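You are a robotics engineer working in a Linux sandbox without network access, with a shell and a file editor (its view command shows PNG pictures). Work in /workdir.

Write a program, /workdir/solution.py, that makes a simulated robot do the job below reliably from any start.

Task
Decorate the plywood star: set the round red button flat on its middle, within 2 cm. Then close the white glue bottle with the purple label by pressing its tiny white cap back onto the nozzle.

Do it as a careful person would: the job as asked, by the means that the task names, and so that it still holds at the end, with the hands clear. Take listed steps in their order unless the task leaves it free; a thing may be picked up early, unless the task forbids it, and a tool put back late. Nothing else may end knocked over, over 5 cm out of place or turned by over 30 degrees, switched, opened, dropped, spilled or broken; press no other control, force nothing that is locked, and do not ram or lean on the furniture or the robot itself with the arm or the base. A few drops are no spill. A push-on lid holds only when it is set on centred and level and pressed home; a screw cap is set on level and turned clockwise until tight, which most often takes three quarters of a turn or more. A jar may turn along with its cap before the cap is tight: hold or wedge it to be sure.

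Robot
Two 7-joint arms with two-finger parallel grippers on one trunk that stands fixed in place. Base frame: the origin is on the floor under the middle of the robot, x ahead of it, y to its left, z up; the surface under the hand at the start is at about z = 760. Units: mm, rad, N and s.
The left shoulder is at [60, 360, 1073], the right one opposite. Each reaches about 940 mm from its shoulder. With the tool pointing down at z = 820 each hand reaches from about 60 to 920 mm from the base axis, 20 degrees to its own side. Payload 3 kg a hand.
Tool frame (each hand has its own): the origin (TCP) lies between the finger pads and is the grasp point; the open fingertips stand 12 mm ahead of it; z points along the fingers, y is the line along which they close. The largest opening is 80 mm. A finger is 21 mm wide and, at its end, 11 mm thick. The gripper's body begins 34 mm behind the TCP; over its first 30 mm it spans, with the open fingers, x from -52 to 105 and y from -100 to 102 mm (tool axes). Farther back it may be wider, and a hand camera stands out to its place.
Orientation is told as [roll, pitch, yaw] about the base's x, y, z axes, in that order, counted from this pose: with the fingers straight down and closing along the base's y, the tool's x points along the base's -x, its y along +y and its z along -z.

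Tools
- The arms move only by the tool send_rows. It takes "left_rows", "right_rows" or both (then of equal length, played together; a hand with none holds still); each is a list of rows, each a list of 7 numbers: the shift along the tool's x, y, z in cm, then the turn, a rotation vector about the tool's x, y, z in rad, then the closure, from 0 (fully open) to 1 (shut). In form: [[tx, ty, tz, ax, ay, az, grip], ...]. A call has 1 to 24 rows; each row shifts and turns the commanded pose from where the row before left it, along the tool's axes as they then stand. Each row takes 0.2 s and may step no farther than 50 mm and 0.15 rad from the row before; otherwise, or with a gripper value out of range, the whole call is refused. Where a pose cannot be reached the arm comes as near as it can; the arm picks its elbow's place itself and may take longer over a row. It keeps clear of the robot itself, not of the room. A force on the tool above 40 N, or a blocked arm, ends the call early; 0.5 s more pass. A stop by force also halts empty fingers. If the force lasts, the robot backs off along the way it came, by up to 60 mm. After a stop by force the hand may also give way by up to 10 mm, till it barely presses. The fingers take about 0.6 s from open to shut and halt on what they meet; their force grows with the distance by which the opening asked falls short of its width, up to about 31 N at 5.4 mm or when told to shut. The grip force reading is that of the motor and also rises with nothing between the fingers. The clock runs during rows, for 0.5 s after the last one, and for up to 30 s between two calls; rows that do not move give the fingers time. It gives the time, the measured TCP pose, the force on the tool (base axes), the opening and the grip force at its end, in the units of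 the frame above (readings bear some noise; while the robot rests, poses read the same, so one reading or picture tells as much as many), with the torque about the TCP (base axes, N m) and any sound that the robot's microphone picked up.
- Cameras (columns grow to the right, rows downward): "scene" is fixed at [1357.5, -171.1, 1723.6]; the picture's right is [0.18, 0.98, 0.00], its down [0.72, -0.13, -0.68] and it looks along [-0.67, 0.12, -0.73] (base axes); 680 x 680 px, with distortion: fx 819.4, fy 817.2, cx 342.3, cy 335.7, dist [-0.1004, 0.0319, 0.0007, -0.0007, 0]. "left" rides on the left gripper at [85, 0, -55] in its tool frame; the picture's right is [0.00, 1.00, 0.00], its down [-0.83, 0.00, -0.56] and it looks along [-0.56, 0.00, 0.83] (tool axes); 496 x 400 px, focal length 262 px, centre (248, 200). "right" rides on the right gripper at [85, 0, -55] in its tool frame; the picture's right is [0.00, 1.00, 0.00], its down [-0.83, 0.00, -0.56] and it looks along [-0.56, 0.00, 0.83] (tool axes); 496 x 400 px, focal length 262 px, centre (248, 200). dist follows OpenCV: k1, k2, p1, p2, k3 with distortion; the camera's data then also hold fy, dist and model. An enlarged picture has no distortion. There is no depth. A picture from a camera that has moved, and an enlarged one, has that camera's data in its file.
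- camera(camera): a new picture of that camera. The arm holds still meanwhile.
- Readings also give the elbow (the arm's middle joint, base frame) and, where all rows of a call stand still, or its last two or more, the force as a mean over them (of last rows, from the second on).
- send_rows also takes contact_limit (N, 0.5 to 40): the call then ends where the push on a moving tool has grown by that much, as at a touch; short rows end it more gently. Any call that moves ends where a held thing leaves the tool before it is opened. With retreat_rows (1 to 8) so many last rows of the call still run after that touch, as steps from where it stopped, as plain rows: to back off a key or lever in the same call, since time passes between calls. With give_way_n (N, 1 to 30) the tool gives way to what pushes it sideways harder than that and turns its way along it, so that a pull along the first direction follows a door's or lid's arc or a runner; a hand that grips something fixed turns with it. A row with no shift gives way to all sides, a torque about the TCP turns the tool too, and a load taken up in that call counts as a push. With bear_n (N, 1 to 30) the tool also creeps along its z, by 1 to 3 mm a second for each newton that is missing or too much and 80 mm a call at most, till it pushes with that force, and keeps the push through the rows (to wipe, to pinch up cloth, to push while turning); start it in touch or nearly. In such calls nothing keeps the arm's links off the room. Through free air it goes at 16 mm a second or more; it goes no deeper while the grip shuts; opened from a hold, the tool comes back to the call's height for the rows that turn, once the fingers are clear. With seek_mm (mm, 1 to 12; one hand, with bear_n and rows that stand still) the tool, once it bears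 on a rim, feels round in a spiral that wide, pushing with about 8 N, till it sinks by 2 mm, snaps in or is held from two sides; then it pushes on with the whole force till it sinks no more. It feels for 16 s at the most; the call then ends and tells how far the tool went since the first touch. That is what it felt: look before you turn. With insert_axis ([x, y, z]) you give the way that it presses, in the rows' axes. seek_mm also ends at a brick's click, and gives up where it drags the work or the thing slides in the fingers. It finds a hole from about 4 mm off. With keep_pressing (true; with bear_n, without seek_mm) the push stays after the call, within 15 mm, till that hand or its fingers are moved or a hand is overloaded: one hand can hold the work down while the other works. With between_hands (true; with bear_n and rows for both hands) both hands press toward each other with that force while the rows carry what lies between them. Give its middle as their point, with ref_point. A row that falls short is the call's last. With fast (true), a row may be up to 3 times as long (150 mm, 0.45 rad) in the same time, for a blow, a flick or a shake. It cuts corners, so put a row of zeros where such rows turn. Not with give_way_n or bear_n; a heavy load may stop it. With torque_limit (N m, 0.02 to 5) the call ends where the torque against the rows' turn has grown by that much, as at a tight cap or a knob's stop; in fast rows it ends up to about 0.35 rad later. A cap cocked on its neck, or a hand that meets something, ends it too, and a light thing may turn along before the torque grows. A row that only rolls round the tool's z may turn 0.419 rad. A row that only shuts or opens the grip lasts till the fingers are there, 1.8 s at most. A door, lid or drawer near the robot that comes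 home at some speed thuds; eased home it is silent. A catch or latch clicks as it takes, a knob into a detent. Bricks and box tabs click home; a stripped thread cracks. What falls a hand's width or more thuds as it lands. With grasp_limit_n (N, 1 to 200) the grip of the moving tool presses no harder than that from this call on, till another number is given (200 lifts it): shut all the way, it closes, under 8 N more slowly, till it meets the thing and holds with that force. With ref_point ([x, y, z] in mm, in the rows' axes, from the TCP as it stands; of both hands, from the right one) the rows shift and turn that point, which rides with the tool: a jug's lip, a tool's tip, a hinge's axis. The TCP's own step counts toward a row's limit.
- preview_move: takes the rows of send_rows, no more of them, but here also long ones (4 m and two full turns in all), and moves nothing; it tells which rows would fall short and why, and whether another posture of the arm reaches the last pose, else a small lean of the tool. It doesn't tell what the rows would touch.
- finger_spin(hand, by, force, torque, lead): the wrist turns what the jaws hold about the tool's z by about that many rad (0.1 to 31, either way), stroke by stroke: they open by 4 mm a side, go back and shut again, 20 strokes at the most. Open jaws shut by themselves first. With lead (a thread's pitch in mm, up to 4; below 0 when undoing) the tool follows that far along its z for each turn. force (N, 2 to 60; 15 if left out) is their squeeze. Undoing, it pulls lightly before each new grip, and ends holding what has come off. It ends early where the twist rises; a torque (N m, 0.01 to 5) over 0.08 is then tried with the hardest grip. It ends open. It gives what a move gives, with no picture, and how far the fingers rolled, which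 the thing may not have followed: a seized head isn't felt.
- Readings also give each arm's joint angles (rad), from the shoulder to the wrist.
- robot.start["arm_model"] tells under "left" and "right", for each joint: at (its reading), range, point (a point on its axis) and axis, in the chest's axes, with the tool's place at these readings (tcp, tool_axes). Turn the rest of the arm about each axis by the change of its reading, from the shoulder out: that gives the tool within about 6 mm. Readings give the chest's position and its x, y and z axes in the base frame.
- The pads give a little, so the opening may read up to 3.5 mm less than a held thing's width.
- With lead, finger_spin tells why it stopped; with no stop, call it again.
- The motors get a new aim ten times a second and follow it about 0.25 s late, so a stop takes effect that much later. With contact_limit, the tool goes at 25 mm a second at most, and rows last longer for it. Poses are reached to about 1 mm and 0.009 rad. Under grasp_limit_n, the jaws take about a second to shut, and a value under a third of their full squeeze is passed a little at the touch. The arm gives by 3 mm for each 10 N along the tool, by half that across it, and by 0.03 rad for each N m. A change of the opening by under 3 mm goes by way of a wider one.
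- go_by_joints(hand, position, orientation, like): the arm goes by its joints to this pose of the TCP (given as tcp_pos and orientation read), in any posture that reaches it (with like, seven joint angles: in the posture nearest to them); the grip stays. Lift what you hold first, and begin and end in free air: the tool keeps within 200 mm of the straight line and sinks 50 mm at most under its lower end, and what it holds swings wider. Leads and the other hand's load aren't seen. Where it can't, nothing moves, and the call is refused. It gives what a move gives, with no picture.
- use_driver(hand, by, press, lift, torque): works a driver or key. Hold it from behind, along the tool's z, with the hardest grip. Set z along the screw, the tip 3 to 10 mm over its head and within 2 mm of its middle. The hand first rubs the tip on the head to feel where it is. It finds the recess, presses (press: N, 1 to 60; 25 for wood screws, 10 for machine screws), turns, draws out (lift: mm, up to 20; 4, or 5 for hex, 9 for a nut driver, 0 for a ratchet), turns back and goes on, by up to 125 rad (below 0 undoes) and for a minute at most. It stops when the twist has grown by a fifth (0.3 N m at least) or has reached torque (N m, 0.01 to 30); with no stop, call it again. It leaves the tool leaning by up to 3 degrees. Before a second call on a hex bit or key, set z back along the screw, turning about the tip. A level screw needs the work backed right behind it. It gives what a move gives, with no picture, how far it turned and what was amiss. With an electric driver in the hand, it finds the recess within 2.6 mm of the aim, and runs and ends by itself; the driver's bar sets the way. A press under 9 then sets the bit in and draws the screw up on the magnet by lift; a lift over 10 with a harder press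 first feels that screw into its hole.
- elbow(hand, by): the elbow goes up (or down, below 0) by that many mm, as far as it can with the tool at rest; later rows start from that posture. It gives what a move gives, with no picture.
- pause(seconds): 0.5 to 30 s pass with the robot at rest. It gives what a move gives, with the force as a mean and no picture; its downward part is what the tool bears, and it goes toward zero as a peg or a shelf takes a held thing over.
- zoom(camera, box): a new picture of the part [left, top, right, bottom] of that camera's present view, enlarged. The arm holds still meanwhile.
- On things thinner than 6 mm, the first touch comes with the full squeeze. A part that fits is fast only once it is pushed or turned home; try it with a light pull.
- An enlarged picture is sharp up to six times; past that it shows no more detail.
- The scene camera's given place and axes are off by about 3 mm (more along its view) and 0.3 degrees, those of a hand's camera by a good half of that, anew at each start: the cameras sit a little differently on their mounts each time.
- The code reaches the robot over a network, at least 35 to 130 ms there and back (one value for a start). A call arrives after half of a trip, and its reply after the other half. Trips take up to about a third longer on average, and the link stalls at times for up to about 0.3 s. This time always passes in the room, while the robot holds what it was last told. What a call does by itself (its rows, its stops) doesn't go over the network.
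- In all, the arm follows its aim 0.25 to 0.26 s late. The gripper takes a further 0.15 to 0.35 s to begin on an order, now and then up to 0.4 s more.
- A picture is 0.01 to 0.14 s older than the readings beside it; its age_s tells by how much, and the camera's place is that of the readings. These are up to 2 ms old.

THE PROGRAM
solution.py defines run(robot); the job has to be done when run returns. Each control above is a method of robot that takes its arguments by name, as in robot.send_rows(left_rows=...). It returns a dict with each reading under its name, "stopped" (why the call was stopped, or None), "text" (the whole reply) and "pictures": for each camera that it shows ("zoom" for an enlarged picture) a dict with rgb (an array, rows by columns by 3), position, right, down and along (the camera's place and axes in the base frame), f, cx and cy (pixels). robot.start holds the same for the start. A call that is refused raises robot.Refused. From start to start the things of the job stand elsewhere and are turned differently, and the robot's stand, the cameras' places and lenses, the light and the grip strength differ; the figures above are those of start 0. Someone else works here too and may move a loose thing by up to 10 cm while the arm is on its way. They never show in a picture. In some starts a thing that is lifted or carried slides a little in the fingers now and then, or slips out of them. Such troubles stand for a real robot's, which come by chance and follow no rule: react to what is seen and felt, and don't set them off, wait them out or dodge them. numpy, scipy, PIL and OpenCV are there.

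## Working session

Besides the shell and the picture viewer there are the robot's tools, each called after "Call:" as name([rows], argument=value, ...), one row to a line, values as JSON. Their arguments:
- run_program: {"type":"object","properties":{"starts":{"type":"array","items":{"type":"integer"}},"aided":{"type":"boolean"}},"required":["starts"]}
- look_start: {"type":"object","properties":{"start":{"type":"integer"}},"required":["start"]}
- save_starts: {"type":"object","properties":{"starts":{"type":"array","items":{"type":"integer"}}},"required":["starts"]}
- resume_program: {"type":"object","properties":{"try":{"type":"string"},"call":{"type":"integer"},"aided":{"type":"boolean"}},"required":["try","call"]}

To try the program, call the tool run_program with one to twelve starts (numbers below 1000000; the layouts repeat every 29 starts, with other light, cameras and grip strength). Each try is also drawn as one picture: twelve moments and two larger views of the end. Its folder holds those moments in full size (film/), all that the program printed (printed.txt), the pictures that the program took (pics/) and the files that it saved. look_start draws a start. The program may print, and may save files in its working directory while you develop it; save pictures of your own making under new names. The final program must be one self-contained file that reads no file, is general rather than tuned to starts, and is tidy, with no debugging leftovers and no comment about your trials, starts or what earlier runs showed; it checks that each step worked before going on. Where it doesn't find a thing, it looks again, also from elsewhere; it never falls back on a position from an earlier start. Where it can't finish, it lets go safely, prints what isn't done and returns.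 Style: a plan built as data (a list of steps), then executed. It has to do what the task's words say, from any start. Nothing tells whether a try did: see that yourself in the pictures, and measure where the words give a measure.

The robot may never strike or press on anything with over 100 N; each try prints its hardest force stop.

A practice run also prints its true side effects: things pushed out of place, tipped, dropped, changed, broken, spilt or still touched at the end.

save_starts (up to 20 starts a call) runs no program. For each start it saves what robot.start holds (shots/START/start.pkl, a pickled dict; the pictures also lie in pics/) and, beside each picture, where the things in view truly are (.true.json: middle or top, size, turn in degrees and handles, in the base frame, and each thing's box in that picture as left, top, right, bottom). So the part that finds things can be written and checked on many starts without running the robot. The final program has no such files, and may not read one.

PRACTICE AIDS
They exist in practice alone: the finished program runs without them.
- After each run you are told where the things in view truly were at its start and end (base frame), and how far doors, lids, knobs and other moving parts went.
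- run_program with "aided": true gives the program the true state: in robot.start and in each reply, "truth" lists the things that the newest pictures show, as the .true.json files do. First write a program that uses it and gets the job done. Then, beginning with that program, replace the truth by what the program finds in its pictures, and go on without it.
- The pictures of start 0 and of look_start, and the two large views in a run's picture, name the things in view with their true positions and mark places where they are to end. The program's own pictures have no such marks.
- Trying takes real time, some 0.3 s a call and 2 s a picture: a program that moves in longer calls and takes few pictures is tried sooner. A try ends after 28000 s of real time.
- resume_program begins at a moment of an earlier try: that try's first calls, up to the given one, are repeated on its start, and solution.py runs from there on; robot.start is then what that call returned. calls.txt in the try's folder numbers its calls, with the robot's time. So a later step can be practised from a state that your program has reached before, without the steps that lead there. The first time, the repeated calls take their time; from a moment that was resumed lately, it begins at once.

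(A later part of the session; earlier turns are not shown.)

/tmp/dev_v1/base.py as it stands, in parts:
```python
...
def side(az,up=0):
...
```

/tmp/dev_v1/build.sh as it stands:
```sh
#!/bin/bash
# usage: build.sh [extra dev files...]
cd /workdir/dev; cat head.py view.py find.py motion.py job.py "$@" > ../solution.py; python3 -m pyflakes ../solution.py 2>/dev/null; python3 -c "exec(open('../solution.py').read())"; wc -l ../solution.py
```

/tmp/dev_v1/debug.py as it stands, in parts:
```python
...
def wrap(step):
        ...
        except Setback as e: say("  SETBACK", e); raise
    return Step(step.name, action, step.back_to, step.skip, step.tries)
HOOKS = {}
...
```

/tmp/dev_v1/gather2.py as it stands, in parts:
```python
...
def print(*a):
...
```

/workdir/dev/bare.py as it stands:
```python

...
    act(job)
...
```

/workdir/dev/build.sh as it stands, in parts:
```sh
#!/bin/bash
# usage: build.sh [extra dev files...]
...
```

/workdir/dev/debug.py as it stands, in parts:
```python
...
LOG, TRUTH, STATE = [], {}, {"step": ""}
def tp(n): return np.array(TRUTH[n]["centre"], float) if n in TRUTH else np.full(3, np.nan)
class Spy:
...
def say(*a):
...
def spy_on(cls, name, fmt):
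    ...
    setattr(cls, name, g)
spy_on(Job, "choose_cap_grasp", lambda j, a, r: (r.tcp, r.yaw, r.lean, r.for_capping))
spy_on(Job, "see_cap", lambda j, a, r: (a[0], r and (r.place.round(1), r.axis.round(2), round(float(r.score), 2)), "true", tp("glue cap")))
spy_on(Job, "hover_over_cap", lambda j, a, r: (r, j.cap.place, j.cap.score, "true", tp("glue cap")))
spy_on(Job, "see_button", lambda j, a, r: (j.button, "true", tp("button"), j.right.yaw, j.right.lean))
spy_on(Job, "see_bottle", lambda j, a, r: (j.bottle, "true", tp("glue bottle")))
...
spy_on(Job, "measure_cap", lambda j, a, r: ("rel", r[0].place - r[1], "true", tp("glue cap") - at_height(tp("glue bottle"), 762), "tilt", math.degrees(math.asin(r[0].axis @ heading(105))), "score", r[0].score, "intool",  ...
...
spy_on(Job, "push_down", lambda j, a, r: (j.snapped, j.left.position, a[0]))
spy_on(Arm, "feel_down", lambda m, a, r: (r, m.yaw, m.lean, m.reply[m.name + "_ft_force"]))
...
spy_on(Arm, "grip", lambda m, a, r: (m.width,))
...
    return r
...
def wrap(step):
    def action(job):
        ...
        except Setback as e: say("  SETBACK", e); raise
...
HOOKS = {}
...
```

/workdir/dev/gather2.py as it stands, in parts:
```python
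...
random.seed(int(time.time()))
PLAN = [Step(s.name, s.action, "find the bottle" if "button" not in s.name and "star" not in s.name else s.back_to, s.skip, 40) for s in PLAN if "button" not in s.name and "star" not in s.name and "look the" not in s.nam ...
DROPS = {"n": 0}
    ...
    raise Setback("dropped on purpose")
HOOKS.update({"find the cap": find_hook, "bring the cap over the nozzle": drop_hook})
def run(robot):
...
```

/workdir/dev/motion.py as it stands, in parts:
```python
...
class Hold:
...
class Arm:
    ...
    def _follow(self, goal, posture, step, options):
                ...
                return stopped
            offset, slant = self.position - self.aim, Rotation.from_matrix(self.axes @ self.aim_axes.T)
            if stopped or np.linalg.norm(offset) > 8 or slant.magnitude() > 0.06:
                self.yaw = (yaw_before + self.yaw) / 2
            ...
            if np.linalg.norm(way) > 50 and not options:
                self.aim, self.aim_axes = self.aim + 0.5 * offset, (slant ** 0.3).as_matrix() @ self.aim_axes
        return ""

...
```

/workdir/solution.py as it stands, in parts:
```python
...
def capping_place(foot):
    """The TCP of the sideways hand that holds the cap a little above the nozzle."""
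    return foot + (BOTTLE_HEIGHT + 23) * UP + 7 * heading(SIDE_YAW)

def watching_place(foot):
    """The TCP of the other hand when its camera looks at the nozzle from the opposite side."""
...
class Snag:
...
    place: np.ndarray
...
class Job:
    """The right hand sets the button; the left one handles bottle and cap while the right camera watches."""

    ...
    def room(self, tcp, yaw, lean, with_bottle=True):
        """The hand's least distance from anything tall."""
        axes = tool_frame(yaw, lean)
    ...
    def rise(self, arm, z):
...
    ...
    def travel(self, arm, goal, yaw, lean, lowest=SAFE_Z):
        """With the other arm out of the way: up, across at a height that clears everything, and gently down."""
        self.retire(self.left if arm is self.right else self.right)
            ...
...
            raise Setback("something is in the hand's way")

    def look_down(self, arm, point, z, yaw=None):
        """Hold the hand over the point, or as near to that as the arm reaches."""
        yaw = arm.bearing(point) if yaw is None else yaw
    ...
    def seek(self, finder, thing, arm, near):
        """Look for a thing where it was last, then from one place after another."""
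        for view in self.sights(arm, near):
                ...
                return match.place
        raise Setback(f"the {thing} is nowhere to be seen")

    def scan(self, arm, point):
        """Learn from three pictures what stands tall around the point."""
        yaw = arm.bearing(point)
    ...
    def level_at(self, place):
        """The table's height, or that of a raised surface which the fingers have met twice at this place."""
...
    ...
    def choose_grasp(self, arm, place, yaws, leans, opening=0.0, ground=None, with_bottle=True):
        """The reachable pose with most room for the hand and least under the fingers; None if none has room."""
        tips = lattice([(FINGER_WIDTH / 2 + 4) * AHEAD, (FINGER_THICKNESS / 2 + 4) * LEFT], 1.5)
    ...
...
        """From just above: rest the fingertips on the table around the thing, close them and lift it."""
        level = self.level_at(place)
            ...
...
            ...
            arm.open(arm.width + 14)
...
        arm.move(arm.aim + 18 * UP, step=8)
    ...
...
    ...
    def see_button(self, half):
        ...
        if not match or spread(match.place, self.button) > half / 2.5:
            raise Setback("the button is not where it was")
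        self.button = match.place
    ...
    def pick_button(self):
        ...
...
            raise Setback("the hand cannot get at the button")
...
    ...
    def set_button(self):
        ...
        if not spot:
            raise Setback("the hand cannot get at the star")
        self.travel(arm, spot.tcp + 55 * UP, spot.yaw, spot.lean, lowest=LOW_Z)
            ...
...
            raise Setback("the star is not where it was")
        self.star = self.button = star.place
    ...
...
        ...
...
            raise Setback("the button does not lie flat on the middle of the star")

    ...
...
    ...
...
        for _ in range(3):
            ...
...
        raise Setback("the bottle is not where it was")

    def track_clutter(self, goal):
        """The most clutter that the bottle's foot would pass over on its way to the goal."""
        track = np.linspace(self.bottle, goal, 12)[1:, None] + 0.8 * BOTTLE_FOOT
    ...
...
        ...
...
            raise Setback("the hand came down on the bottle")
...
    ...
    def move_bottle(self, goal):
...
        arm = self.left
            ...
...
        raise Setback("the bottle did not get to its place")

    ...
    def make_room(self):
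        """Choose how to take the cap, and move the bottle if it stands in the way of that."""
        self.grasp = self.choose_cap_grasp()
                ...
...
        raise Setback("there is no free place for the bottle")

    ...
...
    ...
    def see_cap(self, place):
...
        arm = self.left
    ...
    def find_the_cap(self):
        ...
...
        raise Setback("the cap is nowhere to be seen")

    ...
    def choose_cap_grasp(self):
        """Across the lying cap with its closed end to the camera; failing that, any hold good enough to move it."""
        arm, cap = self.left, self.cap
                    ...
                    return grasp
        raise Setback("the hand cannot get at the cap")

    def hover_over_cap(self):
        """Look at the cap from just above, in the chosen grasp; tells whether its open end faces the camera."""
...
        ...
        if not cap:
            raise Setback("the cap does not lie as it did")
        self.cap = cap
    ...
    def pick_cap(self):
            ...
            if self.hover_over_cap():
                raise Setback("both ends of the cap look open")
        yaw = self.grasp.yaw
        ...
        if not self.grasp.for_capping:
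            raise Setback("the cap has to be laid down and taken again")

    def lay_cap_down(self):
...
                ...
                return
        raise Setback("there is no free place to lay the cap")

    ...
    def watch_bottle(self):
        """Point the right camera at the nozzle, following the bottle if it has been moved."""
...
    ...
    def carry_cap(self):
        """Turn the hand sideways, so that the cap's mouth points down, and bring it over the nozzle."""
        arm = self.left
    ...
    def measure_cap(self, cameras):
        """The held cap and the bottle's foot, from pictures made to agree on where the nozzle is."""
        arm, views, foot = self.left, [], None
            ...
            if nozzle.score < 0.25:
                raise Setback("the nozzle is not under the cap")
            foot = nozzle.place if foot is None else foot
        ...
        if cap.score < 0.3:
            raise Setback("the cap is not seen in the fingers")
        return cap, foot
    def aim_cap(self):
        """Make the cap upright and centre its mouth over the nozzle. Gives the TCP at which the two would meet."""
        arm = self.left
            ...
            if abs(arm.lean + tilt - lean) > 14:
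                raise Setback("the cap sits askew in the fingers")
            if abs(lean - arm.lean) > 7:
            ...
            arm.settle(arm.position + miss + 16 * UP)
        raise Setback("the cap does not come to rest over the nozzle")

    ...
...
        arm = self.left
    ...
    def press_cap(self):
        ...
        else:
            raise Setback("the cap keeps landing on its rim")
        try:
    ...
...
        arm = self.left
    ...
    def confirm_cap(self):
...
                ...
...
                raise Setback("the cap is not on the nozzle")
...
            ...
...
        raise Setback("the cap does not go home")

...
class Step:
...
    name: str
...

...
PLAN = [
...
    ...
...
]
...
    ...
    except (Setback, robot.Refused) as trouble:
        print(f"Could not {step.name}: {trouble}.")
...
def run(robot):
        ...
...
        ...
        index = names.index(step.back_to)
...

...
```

```bash
cd /workdir/dev; cat > job.py <<'E'


# ---------------------------------------------------------------- the job

SAFE_Z, LOW_Z, LOOK_Z, SCAN_Z = 930.0, 805.0, 1000.0, 1085.0
LOOKOUTS = ((560, 130), (700, 130), (400, 130), (560, 420), (700, 420))
BUTTON_HOLD = Hold("button", opening=36.0, least=17.0, most=25.0, gap=0.3)
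COLLAR_HOLD = Hold("bottle", opening=48.0, least=17.0, most=24.0)
CAP_HOLD = Hold("cap", opening=22.0, least=6.0, most=12.5, gap=0.8)
BOTTLE_AXIS = np.array([(45, 17.2), (72, 17.2), (85, 13.0), (99, 10.6), (124, 4.5)])
BOTTLE_FOOT = np.array([radius * heading(a) for radius in (7, 14, 20, 25) for a in range(0, 360, 15)])
COLLAR_GRIP = 100.0
SIDE_TURN = ((30.0, 0.0), (65.0, -20.0), (105.0, -90.0))
SIDE_YAW, TURN_Z, WATCH_LEAN = SIDE_TURN[-1][0], 950.0, 30.0
TIPPING_LEANS = (15.0, -38.0)


def bottle_gap(foot, tcp, axes):
    return (hand_gaps(foot + BOTTLE_AXIS[:, :1] * UP, tcp, axes) - BOTTLE_AXIS[:, 1]).min()


def capping_place(foot):
    """The TCP of the sideways hand that holds the cap a little above the nozzle."""
    return foot + (BOTTLE_HEIGHT + 23) * UP + 7 * heading(SIDE_YAW)


def watching_place(foot):
    """The TCP of the other hand when its camera looks at the nozzle from the opposite side."""
    sight = tool_frame(SIDE_YAW, WATCH_LEAN) @ (200 * SIGHT_IN_TOOL + CAMERA_IN_TOOL)
    return foot + (BOTTLE_HEIGHT + 8) * UP - sight


def count_near(places, point, distance):
    return sum(spread(place, point) < distance for place in places)


@dataclass
class Grasp:
    tcp: np.ndarray
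    yaw: float
    lean: float
    for_capping: bool = False


@dataclass
class Snag:
    """A pinch that failed, and the height at which the fingertips came to rest."""
    place: np.ndarray
    yaw: float
    level: float


class Job:
    """The right hand sets the button; the left one handles bottle and cap while the right camera watches."""

    def __init__(self, robot):
        self.left, self.right = Arm(robot, "left", 1), Arm(robot, "right", -1)
        self.scene = Camera(robot, "scene")
        self.tall, self.scanned, self.snags, self.doubts = np.empty((0, 3)), [], [], []
        self.star = self.button = self.bottle = self.bottle_home = self.cap = self.grasp = self.ground = None
        self.star_found = self.button_set = self.cap_at_nozzle = self.capped = False
        for camera in (self.left.camera, self.right.camera, self.scene):
            for name, finder in (("star", find_star), ("button", find_button), ("bottle", find_bottle)):
                match = finder(camera.first)
                if match:
                    setattr(self, name, match.place)

    # ------------------------------------------------------------ getting about

    def room(self, tcp, yaw, lean, with_bottle=True):
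        """The hand's least distance from anything tall."""
        axes = tool_frame(yaw, lean)
        gap = hand_gaps(self.tall, tcp, axes).min(initial=100.0)
        return min(gap, bottle_gap(self.bottle, tcp, axes)) if with_bottle and self.bottle is not None else gap

    def rise(self, arm, z):
        """Straight up to at least this height; a hand that lies sideways is then turned upright."""
        z = max(z, TURN_Z) if arm.sideways else z
        if arm.aim[2] < z - 4:
            arm.move(at_height(arm.aim, z), step=20)
        if arm.sideways:
            self.retire(self.right)
            for yaw, lean in reversed(SIDE_TURN[:-1]):
                arm.move(arm.aim, yaw, lean)

    def retire(self, arm):
        if np.linalg.norm(arm.aim - arm.rest) > 15:
            self.rise(arm, SAFE_Z)
            arm.move(arm.rest, 0, 0)

    def travel(self, arm, goal, yaw, lean, lowest=SAFE_Z):
        """With the other arm out of the way: up, across at a height that clears everything, and gently down."""
        self.retire(self.left if arm is self.right else self.right)
        if arm.sideways:
            self.rise(arm, TURN_Z)
        path = np.linspace([*arm.aim[:2], arm.yaw, arm.lean], [*goal[:2], yaw, lean], 24)
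        height = max(lowest, goal[2])
        while height < LOOK_Z and min(self.room(at_height(p, height), p[2], p[3]) for p in path) < 25:
            height += 25
        self.rise(arm, height)
        arm.move(at_height(goal, height), yaw, lean)
        if height > goal[2] + 1 and arm.move(goal, step=5, touch=6):
            self.tall = np.vstack([self.tall, arm.position + 34 * UP])
            raise Setback("something is in the hand's way")

    def look_down(self, arm, point, z, yaw=None):
        """Hold the hand over the point, or as near to that as the arm reaches."""
        yaw = arm.bearing(point) if yaw is None else yaw
        tcp = at_height(point, z)
        while not arm.reaches(tcp, yaw, 0, spare=5):
            tcp = tcp - 5 * heading(arm.bearing(tcp))
        self.travel(arm, tcp, yaw, 0)

    def clear_hands(self):
        self.retire(self.right)
        self.retire(self.left)

    # ------------------------------------------------------------ looking

    def sights(self, arm, near):
        if near is not None:
            self.look_down(arm, near - 40 * heading(arm.bearing(near)), LOOK_Z)
            yield arm.camera.picture()
        for looker in (arm, self.left if arm is self.right else self.right):
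            self.clear_hands()
            yield self.scene.picture()
            for ahead, aside in LOOKOUTS:
                self.look_down(looker, np.array([ahead, aside * looker.side, 0.0]), SCAN_Z, 0.0)
                yield looker.camera.picture()

    def seek(self, finder, thing, arm, near):
        """Look for a thing where it was last, then from one place after another."""
        for view in self.sights(arm, near):
            match = finder(view)
            if match:
                return match.place
        raise Setback(f"the {thing} is nowhere to be seen")

    def scan(self, arm, point):
        """Learn from three pictures what stands tall around the point."""
        yaw = arm.bearing(point)
        distance = min(spread(point, arm.shoulder) - 55, 700)
        lean = np.clip((spread(point, arm.shoulder) - 55 - distance) / 8, 0, 15)
        views = []
        for back, aside in ((50, 0), (0, -35), (0, 35)):
            tcp = arm.shoulder + (distance - back) * heading(yaw) + aside * heading(yaw + 90)
            self.travel(arm, at_height(tcp, SCAN_Z), yaw, lean)
            views.append(arm.camera.picture())
        self.tall = np.vstack([self.tall, tall_points(views)])
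        self.scanned.append(point)
        bottle = find_bottle(views[-1])
        if bottle or self.bottle is not None:
            self.note_bottle(bottle.place if bottle else self.bottle)
        return views

    def scan_once(self, arm, point, within=70):
        if not count_near(self.scanned, point, within):
            self.scan(arm, point)

    # ------------------------------------------------------------ pinching small things

    def snags_at(self, place):
        return [snag for snag in self.snags if spread(snag.place, place) < 20]

    def level_at(self, place):
        """The table's height, or that of a raised surface which the fingers have met twice at this place."""
        levels = sorted(snag.level for snag in self.snags_at(place) if snag.level > TABLE_Z + 4)
        return next((low for low, high in zip(levels, levels[1:]) if high - low < 2), TABLE_Z)

    def choose_grasp(self, arm, place, yaws, leans, opening=0.0, ground=None, with_bottle=True):
        """The reachable pose with most room for the hand and least under the fingers; None if none has room."""
        tips = lattice([(FINGER_WIDTH / 2 + 4) * AHEAD, (FINGER_THICKNESS / 2 + 4) * LEFT], 1.5)
        tips = np.vstack([tips + side * (opening + FINGER_THICKNESS) / 2 * LEFT for side in (1, -1)])
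        options = []
        for yaw in yaws:
            cost = abs(yaw - arm.yaw) / 600
            cost += 3 * sum(abs((yaw - snag.yaw + 90) % 180 - 90) < 25 for snag in self.snags_at(place))
            if ground:
                cost += 12 * ground.clutter(place + Rotation.from_rotvec(yaw * UP, degrees=True).apply(tips)).mean()
            for lean in leans:
                tcp = pinch_pose(place, self.level_at(place), yaw, lean)
                room = self.room(tcp, yaw, lean, with_bottle)
                if room > 4 and arm.reaches(tcp, yaw, lean):
                    options.append((cost + abs(lean) / 15 + max(0, 35 - room) / 10, Grasp(tcp, yaw, lean)))
        return min(options, key=lambda option: option[0])[1] if options else None

    def pinch(self, arm, place, yaw, hold):
        """From just above: rest the fingertips on the table around the thing, close them and lift it."""
        level = self.level_at(place)
        tcp = pinch_pose(place, level, yaw, arm.lean)
        arm.move(at_height(tcp, arm.aim[2]), yaw)
        arm.settle(at_height(tcp, arm.position[2]))
        early = arm.feel_down(tcp[2])
        if early > 5:
            self.snags.append(Snag(place, yaw, level + early))
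            raise Setback(f"a finger came down on something beside the {hold.thing}")
        arm.ease_off(hold.gap)
        arm.grip(12)
        if not arm.has(hold):
            self.snags.append(Snag(place, yaw, level))
            arm.open(arm.width + 14)
            raise Setback(f"the fingers missed the {hold.thing}")
        arm.move(arm.aim + 18 * UP, step=8)
        arm.expect(hold)

    def set_down(self, arm, expected, hold):
        """Lower the held thing till it rests, let go of it and lift the hand off."""
        if arm.feel_down(expected) > 14:
            raise Setback(f"something is in the way of the {hold.thing}")
        arm.ease_off(hold.gap)
        arm.open(hold.opening)
        arm.move(arm.aim + 55 * UP, step=12)

    # ------------------------------------------------------------ the button

    def find_the_star(self):
        self.star = self.seek(find_star, "star", self.right, self.star)
        self.scan_once(self.right, self.star)
        self.star_found = True

    def find_the_button(self):
        self.button = self.seek(find_button, "button", self.right, self.button)
        self.scan_once(self.right, self.button)

    def see_button(self, half):
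        view = self.right.camera.close_up(self.button, half)
        match = find_button(view, self.level_at(self.button))
        if not match or spread(match.place, self.button) > half / 2.5:
            raise Setback("the button is not where it was")
        self.button = match.place
        return view

    def pick_button(self):
        arm = self.right
        arm.open(BUTTON_HOLD.opening)
        self.look_down(arm, self.button, SAFE_Z)
        ground = Ground([self.see_button(80)], self.button, 70)
        yaws = arm.yaws(self.button, 0, 10)
        self.grasp = self.choose_grasp(arm, self.button, yaws, (0, 12, -12, -22), BUTTON_HOLD.opening, ground)
        if not self.grasp:
            raise Setback("the hand cannot get at the button")
        self.travel(arm, self.grasp.tcp + 55 * UP, self.grasp.yaw, self.grasp.lean)
        self.see_button(35)
        self.pinch(arm, self.button, self.grasp.yaw, BUTTON_HOLD)

    def set_button(self):
        arm = self.right
        spot = self.choose_grasp(arm, self.star, arm.yaws(self.star, 0, 10), (0, 6, -6, 12, -12, 18, -22, -32))
        if not spot:
            raise Setback("the hand cannot get at the star")
        self.travel(arm, spot.tcp + 55 * UP, spot.yaw, spot.lean, lowest=LOW_Z)
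        arm.expect(BUTTON_HOLD)
        star = find_star(arm.camera.close_up(self.star, 70))
        if not star or spread(star.place, self.star) > 18:
            self.star_found = False
            raise Setback("the star is not where it was")
        self.star = self.button = star.place
        arm.move(at_height(self.star - 10 * arm.axes[:, 2], arm.aim[2]))
        self.set_down(arm, pinch_pose(self.star, self.star[2], spot.yaw, spot.lean)[2], BUTTON_HOLD)
        self.check_button(arm)

    def check_button(self, arm):
        view = arm.camera.close_up(self.star, 70)
        button, star = find_button(view, TABLE_Z + STAR_HEIGHT), find_star(view)
        self.button_set = bool(button and star and spread(button.place, star.place) < 12)
        if not self.button_set:
            raise Setback("the button does not lie flat on the middle of the star")

    def return_button(self):
        self.travel(self.right, self.grasp.tcp + 30 * UP, self.grasp.yaw, self.grasp.lean)
        self.set_down(self.right, self.grasp.tcp[2], BUTTON_HOLD)

    # ------------------------------------------------------------ the bottle

    def note_bottle(self, foot):
        """The bottle is kept apart from the other tall things, since it moves."""
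        self.bottle, self.tall = foot, self.tall[spread(self.tall, foot) > 35]

    def find_the_bottle(self):
        self.note_bottle(self.seek(find_bottle, "bottle", self.left, self.bottle))

    def see_bottle(self, yaw):
        """Bring the hand above the bottle and note where exactly it stands."""
        for _ in range(3):
            self.look_down(self.left, self.bottle, SAFE_Z, yaw)
            match = find_bottle(self.left.camera.close_up(self.bottle + 70 * UP, 75))
            if match and spread(match.place, self.bottle) < 25:
                return self.note_bottle(match.place)
            self.find_the_bottle()
        raise Setback("the bottle is not where it was")

    def track_clutter(self, goal):
        """The most clutter that the bottle's foot would pass over on its way to the goal."""
        track = np.linspace(self.bottle, goal, 12)[1:, None] + 0.8 * BOTTLE_FOOT
        return (self.ground.clutter(track) * (spread(track, self.bottle) > 24)).mean(axis=1).max()

    def carry_bottle(self, goal):
        """Carry it by the collar, just clear of the table. Whatever happens, it is set down and let go."""
        arm, collar = self.left, self.bottle + COLLAR_GRIP * UP
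        lift = 4.0 if self.track_clutter(goal) < 0.15 else 20.0
        arm.move(at_height(collar, SAFE_Z))
        if arm.move(collar, step=5, touch=5):
            raise Setback("the hand came down on the bottle")
        with suppress(Setback):
            arm.grip(15)
            arm.expect(COLLAR_HOLD)
            arm.move(arm.aim + lift * UP, step=2)
            arm.move(at_height(goal, arm.aim[2]), step=8)
        with suppress(Setback):
            arm.expect(COLLAR_HOLD)
            arm.feel_down(collar[2])
        self.bottle = at_height(arm.position, self.bottle[2])
        arm.open(COLLAR_HOLD.opening)
        self.rise(arm, SAFE_Z)

    def move_bottle(self, goal):
        """The way leads along the gap between the fingers, so that they pass clear of a bottle that slips out."""
        arm = self.left
        arm.open(COLLAR_HOLD.opening)
        for _ in range(8):
            way = azimuth(goal - self.bottle) if spread(self.bottle, goal) > 10 else arm.yaw
            self.see_bottle(min(arm.yaws((self.bottle + goal) / 2, way, 180), key=lambda yaw: abs(yaw - arm.yaw)))
            if spread(self.bottle, goal) < 10:
                return
            self.bottle_home = self.bottle if self.bottle_home is None else self.bottle_home
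            self.carry_bottle(goal)
        raise Setback("the bottle did not get to its place")

    def suits_capping(self, foot):
        return (self.left.reaches(at_height(foot, SAFE_Z), 0, 0)
                and self.right.reaches(watching_place(foot), SIDE_YAW, WATCH_LEAN, spare=5)
                and self.room(capping_place(foot) - 30 * UP, *SIDE_TURN[-1], with_bottle=False) > 15)

    def make_room(self):
        """Choose how to take the cap, and move the bottle if it stands in the way of that."""
        self.grasp = self.choose_cap_grasp()
        hand = self.grasp.tcp, tool_frame(self.grasp.yaw, self.grasp.lean)
        if bottle_gap(self.bottle, *hand) > 8 and self.suits_capping(self.bottle):
            return
        options = []
        for spot in level_grid(self.bottle, 160, 8.0, self.bottle[2]).reshape(-1, 3):
            gap = bottle_gap(spot, *hand)
            passing = spread(np.linspace(self.bottle, spot, 30), self.cap.place).min()
            if gap > 15 and spread(spot, self.star) > 75 and passing > min(spread(self.bottle, self.cap.place) - 1, 32):
                cost = spread(spot, self.bottle) / 60 + max(0, 25 - gap) / 15
                cost += 25 * self.ground.clutter(spot + BOTTLE_FOOT).mean() + 8 * self.track_clutter(spot)
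                options.append((cost, spot))
        for _, spot in sorted(options, key=lambda option: option[0]):
            if self.suits_capping(spot):
                return self.move_bottle(spot)
        raise Setback("there is no free place for the bottle")

    def return_bottle(self):
        if self.bottle_home is not None and spread(self.bottle, self.bottle_home) > 12:
            self.move_bottle(self.bottle_home)

    # ------------------------------------------------------------ getting hold of the cap

    def overview(self, middle, turn):
        yaw = self.left.bearing(middle) + turn
        self.look_down(self.left, middle - 30 * heading(yaw), LOOK_Z, yaw)
        return self.left.camera.close_up(middle, 125)

    def cap_guesses(self, overview, centre):
        """Specks that may be the cap: near the centre, wherever the table has changed, then all around."""
        yield from white_spots(overview, centre, 150)[:2]
        self.clear_hands()
        yield from changed_spots(self.scene.picture(), self.scene.first, centre, 450)[:6]
        yield from white_spots(self.overview(centre, 0), centre, 150)[:6]
        for middle in (centre + 200 * heading(a) for a in range(0, 360, 60)):
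            if on_table(middle):
                yield from white_spots(self.overview(middle, 0), middle, 150)[:3]

    def see_cap(self, place):
        """Look closely at a speck, from a side where the bottle does not hide it."""
        arm = self.left
        self.scan_once(arm, place, within=220)
        wanted = azimuth(self.bottle - place) if spread(place, self.bottle) < 70 else arm.yaw
        self.look_down(arm, place, SAFE_Z, max(arm.yaws(place, 0, 10), key=lambda yaw: heading(yaw) @ heading(wanted)))
        return find_cap(arm.camera.close_up(place, 30), place, self.level_at(place))

    def find_the_cap(self):
        centre, tried = at_height(self.cap.place if self.cap else self.bottle, TABLE_Z), []
        self.left.open(80)
        views = self.scan(self.left, (centre + self.bottle) / 2) + [self.overview(centre, -150)]
        for guess in self.cap_guesses(views[-1], centre):
            cap = None if count_near(tried, guess, 6) else self.see_cap(guess)
            tried.append(guess)
            if cap and count_near(self.doubts, cap.place, 8) < 3:
                if cap.axis @ at_height(cap.place - self.bottle, 0) < 0:
                    cap.axis = -cap.axis
                if spread(cap.place, centre) > 100:
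                    views += self.scan(self.left, cap.place)
                self.cap, self.ground = cap, Ground(views, (cap.place + self.bottle) / 2, 280)
                return
        self.doubts.clear()
        raise Setback("the cap is nowhere to be seen")

    @property
    def cap_stands(self):
        return abs(self.cap.axis[2]) > 0.5

    def choose_cap_grasp(self):
        """Across the lying cap with its closed end to the camera; failing that, any hold good enough to move it."""
        arm, cap = self.left, self.cap
        if not self.cap_stands and len(self.snags_at(cap.place)) < 2:
            yaws = arm.yaws(cap.place, azimuth(-cap.axis), 360)
            grasp = self.choose_grasp(arm, cap.place, yaws, (0,), with_bottle=False)
            if grasp:
                grasp.for_capping = True
                return grasp
        leans = TIPPING_LEANS if self.cap_stands else (0, 15, -15, -27, -38)
        for every in (15,) if self.cap_stands else (90, 15):
            yaws = arm.yaws(cap.place, azimuth(cap.axis), every)
            for with_bottle in (True, False):
                grasp = self.choose_grasp(arm, cap.place, yaws, leans, CAP_HOLD.opening, self.ground, with_bottle)
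                if grasp:
                    return grasp
        raise Setback("the hand cannot get at the cap")

    def hover_over_cap(self):
        """Look at the cap from just above, in the chosen grasp; tells whether its open end faces the camera."""
        arm, grasp = self.left, self.grasp
        arm.open(CAP_HOLD.opening)
        self.travel(arm, grasp.tcp + 36 * UP, grasp.yaw, grasp.lean)
        view = arm.camera.close_up(self.cap.place, 22)
        cap = find_cap(view, self.cap.place, self.level_at(self.cap.place), like=self.cap)
        if not cap:
            raise Setback("the cap does not lie as it did")
        self.cap = cap
        return grasp.for_capping and shows_bore(view, cap)

    def pick_cap(self):
        self.doubts.append(self.cap.place)
        if self.hover_over_cap():
            self.cap.axis = -self.cap.axis
            self.make_room()
            if self.hover_over_cap():
                raise Setback("both ends of the cap look open")
        yaw = self.grasp.yaw
        if self.grasp.for_capping:
            yaw += (azimuth(-self.cap.axis) - yaw + 180) % 360 - 180
        self.pinch(self.left, self.cap.place, yaw, CAP_HOLD)
        self.doubts.pop()
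        if not self.grasp.for_capping:
            raise Setback("the cap has to be laid down and taken again")

    def lay_cap_down(self):
        """Lay the held cap on its side and turned a new way, on bare dark ground near where it was taken."""
        arm, taken, table = self.left, self.grasp, self.scene.first
        lean = sum(TIPPING_LEANS) - taken.lean if self.cap_stands else 0.0
        spots = level_grid(taken.tcp, 192, 12.0, TABLE_Z + 1).reshape(-1, 3)
        costs = spread(spots, taken.tcp) / 150 + 20 * self.ground.clutter(spots[:, None] + 1.2 * BOTTLE_FOOT).mean(axis=1)
        costs += table.read(table.rgb, spots)[0].min(axis=1) / table.brightest + 9 * (spread(spots, self.star) < 80)
        for spot in spots[np.argsort(costs)]:
            yaws = [yaw for yaw in arm.yaws(spot, 0, 15) if 45 < abs(yaw - taken.yaw) < 100]
            free = arm.reaches(spot, 0, 0, spare=40) and not self.snags_at(spot)
            pose = free and self.choose_grasp(arm, spot, yaws, (lean,))
            if pose:
                self.cap_at_nozzle, self.cap.place = False, spot
                self.travel(arm, pose.tcp + 30 * UP, pose.yaw, pose.lean, lowest=LOW_Z)
                self.snags.append(Snag(spot, pose.yaw, TABLE_Z))
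                self.set_down(arm, pose.tcp[2], CAP_HOLD)
                self.snags.pop()
                return
        raise Setback("there is no free place to lay the cap")

    # ------------------------------------------------------------ closing the bottle

    def watch_bottle(self):
        """Point the right camera at the nozzle, following the bottle if it has been moved."""
        if not self.left.sideways:
            self.retire(self.left)
        self.right.open(80)
        for _ in range(3):
            self.right.move(watching_place(self.bottle), SIDE_YAW, WATCH_LEAN)
            match = find_bottle(self.right.camera.picture())
            if not match or not self.suits_capping(match.place) and spread(match.place, self.bottle) > 15:
                break
            moved = spread(match.place, self.bottle)
            self.note_bottle(match.place)
            if moved < 15:
                return
        raise Setback("the bottle is not where it was")

    def carry_cap(self):
        """Turn the hand sideways, so that the cap's mouth points down, and bring it over the nozzle."""
        arm = self.left
        try:
            arm.grip(25)
            self.rise(arm, TURN_Z)
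            for yaw, lean in SIDE_TURN:
                arm.expect(CAP_HOLD)
                arm.move(at_height(self.bottle + 60 * heading(SIDE_YAW), TURN_Z), yaw, lean)
            arm.expect(CAP_HOLD)
            self.watch_bottle()
            self.cap_at_nozzle, arm.heard = True, ""
            arm.move(at_height(capping_place(self.bottle), TURN_Z))
            if arm.move(capping_place(self.bottle), step=5, touch=4):
                raise Setback("the hand came down on the bottle")
            arm.expect(CAP_HOLD)
        finally:
            self.cap.place = arm.position

    def measure_cap(self, cameras):
        """The held cap and the bottle's foot, from pictures made to agree on where the nozzle is."""
        arm, views, foot = self.left, [], None
        arm.expect(CAP_HOLD)
        for camera in cameras:
            view = camera.close_up(self.bottle + (BOTTLE_HEIGHT + 7) * UP, 30 if camera.arm is self.right else 20)
            spans = [8 * heading(SIDE_YAW + 90), 8 * heading(SIDE_YAW)]
            nozzle = match_shape([view], NOZZLE, self.bottle, spans, 0.6)
            if nozzle.score < 0.25:
                raise Setback("the nozzle is not under the cap")
            foot = nozzle.place if foot is None else foot
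            view.eye += foot - nozzle.place
            views.append(view)
        up, across, forward = arm.axes.T
        spans = [10 * up, 6 * across] + [11 * forward] * (len(views) > 1)
        cap = match_shape(views, CAP, arm.position + 5 * forward, spans, 1.0, up, across, 45)
        if cap.score < 0.3:
            raise Setback("the cap is not seen in the fingers")
        return cap, foot

    def aim_cap(self):
        """Make the cap upright and centre its mouth over the nozzle. Gives the TCP at which the two would meet."""
        arm = self.left
        cap, foot = self.measure_cap([self.right.camera])
        across = heading(SIDE_YAW + 90)
        arm.settle(arm.position + across * ((foot - cap.place) @ across))
        for _ in range(5):
            cap, foot = self.measure_cap([self.left.camera, self.right.camera])
            tilt = math.degrees(math.asin(cap.axis @ heading(SIDE_YAW)))
            lean = float(np.clip(arm.lean + tilt, -96, -55))
            if abs(arm.lean + tilt - lean) > 14:
                raise Setback("the cap sits askew in the fingers")
            if abs(lean - arm.lean) > 7:
                arm.move(arm.aim + 3 * UP, lean=lean)
                continue
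            miss = foot + BOTTLE_HEIGHT * UP - (cap.place - CAP_LENGTH / 2 * cap.axis)
            if spread(miss, 0) < 2.0:
                return arm.position + miss
            arm.settle(arm.position + miss + 16 * UP)
        raise Setback("the cap does not come to rest over the nozzle")

    @property
    def snapped(self):
        return "snap" in self.left.heard

    def push_down(self, lowest):
        """Press in short rows, harder each time, till the cap is heard to snap; then take the load off."""
        arm = self.left
        for force in (10, 14, 18, 24):
            if not self.snapped and arm.aim[2] > lowest + 0.5:
                arm.move(at_height(arm.aim, lowest), step=0.5, touch=force)
        arm.ease_off(0.6)

    def press_cap(self):
        arm = self.left
        for _ in range(4):
            meeting = self.aim_cap()
            arm.settle(meeting + 2.5 * UP)
            if not arm.move(arm.aim - 7 * UP, step=0.6, touch=2):
                break
            arm.move(arm.aim + 16 * UP, step=4)
        else:
            raise Setback("the cap keeps landing on its rim")
        try:
            self.push_down(max(meeting[2] - 17, self.bottle[2] + COLLAR_HEIGHT + FINGER_WIDTH / 2 + 1))
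        finally:
            arm.open(14)
            arm.open(30)
            arm.move(arm.aim + 45 * heading(SIDE_YAW), step=10)
            arm.move(at_height(arm.aim, TURN_Z))

    def press_from_above(self):
        """Press a cap that only sits on the nozzle with the tips of the shut fingers."""
        arm = self.left
        self.see_bottle(arm.bearing(self.bottle))
        home = self.bottle + (CAP_HOME + CAP_LENGTH / 2 + FINGER_LENGTH) * UP
        arm.grip(25)
        arm.settle(at_height(home, SAFE_Z))
        arm.heard = ""
        arm.move(home + 10 * UP, step=2, touch=3)
        self.push_down(home[2] - 4)

    def cap_height(self):
        self.watch_bottle()
        view = self.right.camera.close_up(self.bottle + 110 * UP, 30)
        return find_cap_on(view, self.bottle, leeway=0.2 if self.snapped else 0.0)

    def confirm_cap(self):
        """The cap must be seen low on the nozzle, and have snapped or withstood a firm press."""
        for presses in range(4):
            height = self.cap_height()
            if height is None:
                self.cap_at_nozzle = False
                raise Setback("the cap is not on the nozzle")
            if height < 2.5 and (self.snapped or presses > 1):
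                self.capped = True
                return
            self.press_from_above()
        raise Setback("the cap does not go home")

    def look_over(self):
        self.look_down(self.left, self.star, SAFE_Z)
        self.star_found = False
        self.check_button(self.left)


# ---------------------------------------------------------------- the plan


@dataclass(frozen=True)
class Step:
    """After a setback the plan resumes at the step `back_to`; steps that are not `due` are passed over."""
    name: str
    action: Callable
    due: Callable = lambda job: True
    back_to: str = ""
    tries: int = 4


def star_is_wanted(job):
    return not (job.button_set or job.star_found)


def button_is_wanted(job):
    return not (job.button_set or job.right.holds)


def holds_button(job):
    return job.right.holds


def cap_is_wanted(job):
    return not job.cap_at_nozzle


def holds_cap(job):
    return job.left.holds


def bottle_is_open(job):
    return not job.capped


BUTTON_ANEW, CAP_ANEW = "find the star", "lay down a badly held cap"
PLAN = [
    Step(BUTTON_ANEW, Job.find_the_star, star_is_wanted, BUTTON_ANEW),
    Step("find the button", Job.find_the_button, button_is_wanted, BUTTON_ANEW),
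    Step("pick up the button", Job.pick_button, button_is_wanted, BUTTON_ANEW, tries=15),
    Step("set the button on the star", Job.set_button, holds_button, BUTTON_ANEW, tries=12),
    Step(CAP_ANEW, Job.lay_cap_down, holds_cap, CAP_ANEW, tries=8),
    Step("find the bottle", Job.find_the_bottle, back_to=CAP_ANEW),
    Step("find the cap", Job.find_the_cap, cap_is_wanted, CAP_ANEW),
    Step("make room beside the cap", Job.make_room, cap_is_wanted, CAP_ANEW, tries=6),
    Step("pick up the cap", Job.pick_cap, cap_is_wanted, CAP_ANEW, tries=20),
    Step("bring the cap over the nozzle", Job.carry_cap, holds_cap, CAP_ANEW, tries=12),
    Step("press the cap on", Job.press_cap, holds_cap, CAP_ANEW, tries=10),
    Step("make sure that the cap is home", Job.confirm_cap, bottle_is_open, CAP_ANEW, tries=10),
    Step("put the bottle back", Job.return_bottle, back_to=CAP_ANEW),
    Step("look the work over", Job.look_over, back_to=BUTTON_ANEW),
    Step("take the hands clear", Job.clear_hands, back_to="take the hands clear"),
]
GIVING_UP = [
    Step("lay the button down", Job.return_button, holds_button),
    Step("lay the cap down", Job.lay_cap_down, holds_cap),
    Step("put the bottle back", Job.return_bottle),
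    Step("take the hands clear", Job.clear_hands),
]


def attempt(step, job, robot):
    try:
        if step.due(job):
            step.action(job)
        return True
    except (Setback, robot.Refused) as trouble:
        print(f"Could not {step.name}: {trouble}.")
        job.left.take_stock()
        job.right.take_stock()
        return False


def run(robot):
    job, setbacks, index = Job(robot), Counter(), 0
    names = [step.name for step in PLAN]
    while index < len(PLAN):
        step = PLAN[index]
        if attempt(step, job, robot):
            index += 1
            continue
        setbacks[step.name] += 1
        if setbacks[step.name] == step.tries:
            print(f"Giving up on the step: {step.name}.")
            for last_step in GIVING_UP:
                attempt(last_step, job, robot)
            break
        index = names.index(step.back_to)
    print("The button lies on the star." if job.button_set else "Not done: the button is not set on the star.")
    print("The glue bottle is closed." if job.capped else "Not done: the glue bottle is not closed.")
E
python3 - <<'E'
s=open('/workdir/dev/debug.py').read()
a=s.index('spy_on(Job, "choose_cap_grasp"'); b=s.index('def wrap(step)')
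s=s[:a]+'''spy_on(Job, "choose_cap_grasp", lambda j, a, r: (r.tcp, r.yaw, r.lean, r.for_capping))
spy_on(Job, "see_cap", lambda j, a, r: (a[0], r and (r.place.round(1), r.axis.round(2), round(float(r.score), 2)), "true", tp("glue cap")))
spy_on(Job, "hover_over_cap", lambda j, a, r: (r, j.cap.place, j.cap.score, "true", tp("glue cap")))
spy_on(Job, "see_button", lambda j, a, r: (j.button, "true", tp("button"), j.right.yaw, j.right.lean))
spy_on(Job, "see_bottle", lambda j, a, r: (j.bottle, "true", tp("glue bottle")))
spy_on(Job, "carry_bottle", lambda j, a, r: (a[0], j.bottle))
spy_on(Job, "measure_cap", lambda j, a, r: ("rel", r[0].place - r[1], "true", tp("glue cap") - at_height(tp("glue bottle"), 762), "tilt", math.degrees(math.asin(r[0].axis @ heading(105))), "score", r[0].score, "intool", j.left.axes.T @ (r[0].place - j.left.position)))
spy_on(Job, "cap_height", lambda j, a, r: (r, "true", tp("glue cap"), tp("glue bottle")))
spy_on(Job, "push_down", lambda j, a, r: (j.snapped, j.left.position, a[0]))
spy_on(Arm, "feel_down", lambda m, a, r: (r, m.yaw, m.lean, m.reply[m.name + "_ft_force"]))
spy_on(Arm, "ease_off", lambda m, a, r: (m.position, m.reply[m.name + "_ft_force"]))
spy_on(Arm, "grip", lambda m, a, r: (m.width,))
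_follow = Arm._follow
def follow(self, goal, posture, step, options):
    r = _follow(self, goal, posture, step, options)
    if r and (TOUCHED not in r or options["contact_limit"] > 6): say("      stop", r[:70], goal, self.position, self.reply[self.name + "_ft_force"], self.width)
    elif not r and np.linalg.norm(self.position - goal) > 3.5: say("      drift", self.position - goal)
    return r
Arm._follow = follow
'''+s[b:]
s=s.replace("return Step(step.name, action, step.back_to, step.skip, step.tries)","return Step(step.name, action, step.due, step.back_to, step.tries)")
open('/workdir/dev/debug.py','w').write(s)
open('/workdir/dev/bare.py','w').write('''
# ======== also look at the bare nozzle once
def bare_hook(job, act):
    act(job)
    if not STATE.get("bare"):
        STATE["bare"] = True
        job.cap_height()
HOOKS["make room beside the cap"] = bare_hook
''')
E
./build.sh debug.py bare.py
```

```text
1425 ../solution.py
```

```bash
cd /workdir/dev; python3 - <<'E'
s=open('job.py').read()
s=s.replace("arm.move(home + 10 * UP, step=2, touch=3)","arm.move(at_height(arm.aim, home[2] + 10), step=2, touch=3)")
open('job.py','w').write(s)
s=open('motion.py').read()
s=s.replace('''            offset, slant = self.position - self.aim, Rotation.from_matrix(self.axes @ self.aim_axes.T)
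            if stopped or np.linalg.norm(offset) > 8 or slant.magnitude() > 0.06:''','''            offset, slant = self.position - self.aim, Rotation.from_matrix(self.axes @ self.aim_axes.T).as_rotvec()
            if stopped or np.linalg.norm(offset) > 8 or np.linalg.norm(slant) > 0.06:''')
s=s.replace('''                self.aim, self.aim_axes = self.aim + 0.5 * offset, (slant ** 0.3).as_matrix() @ self.aim_axes
''','''                self.aim = self.aim + 0.5 * offset
                self.aim_axes = Rotation.from_rotvec(0.3 * slant).as_matrix() @ self.aim_axes
''')
open('motion.py','w').write(s)
E
./build.sh debug.py bare.py
```

```text
1426 ../solution.py
```

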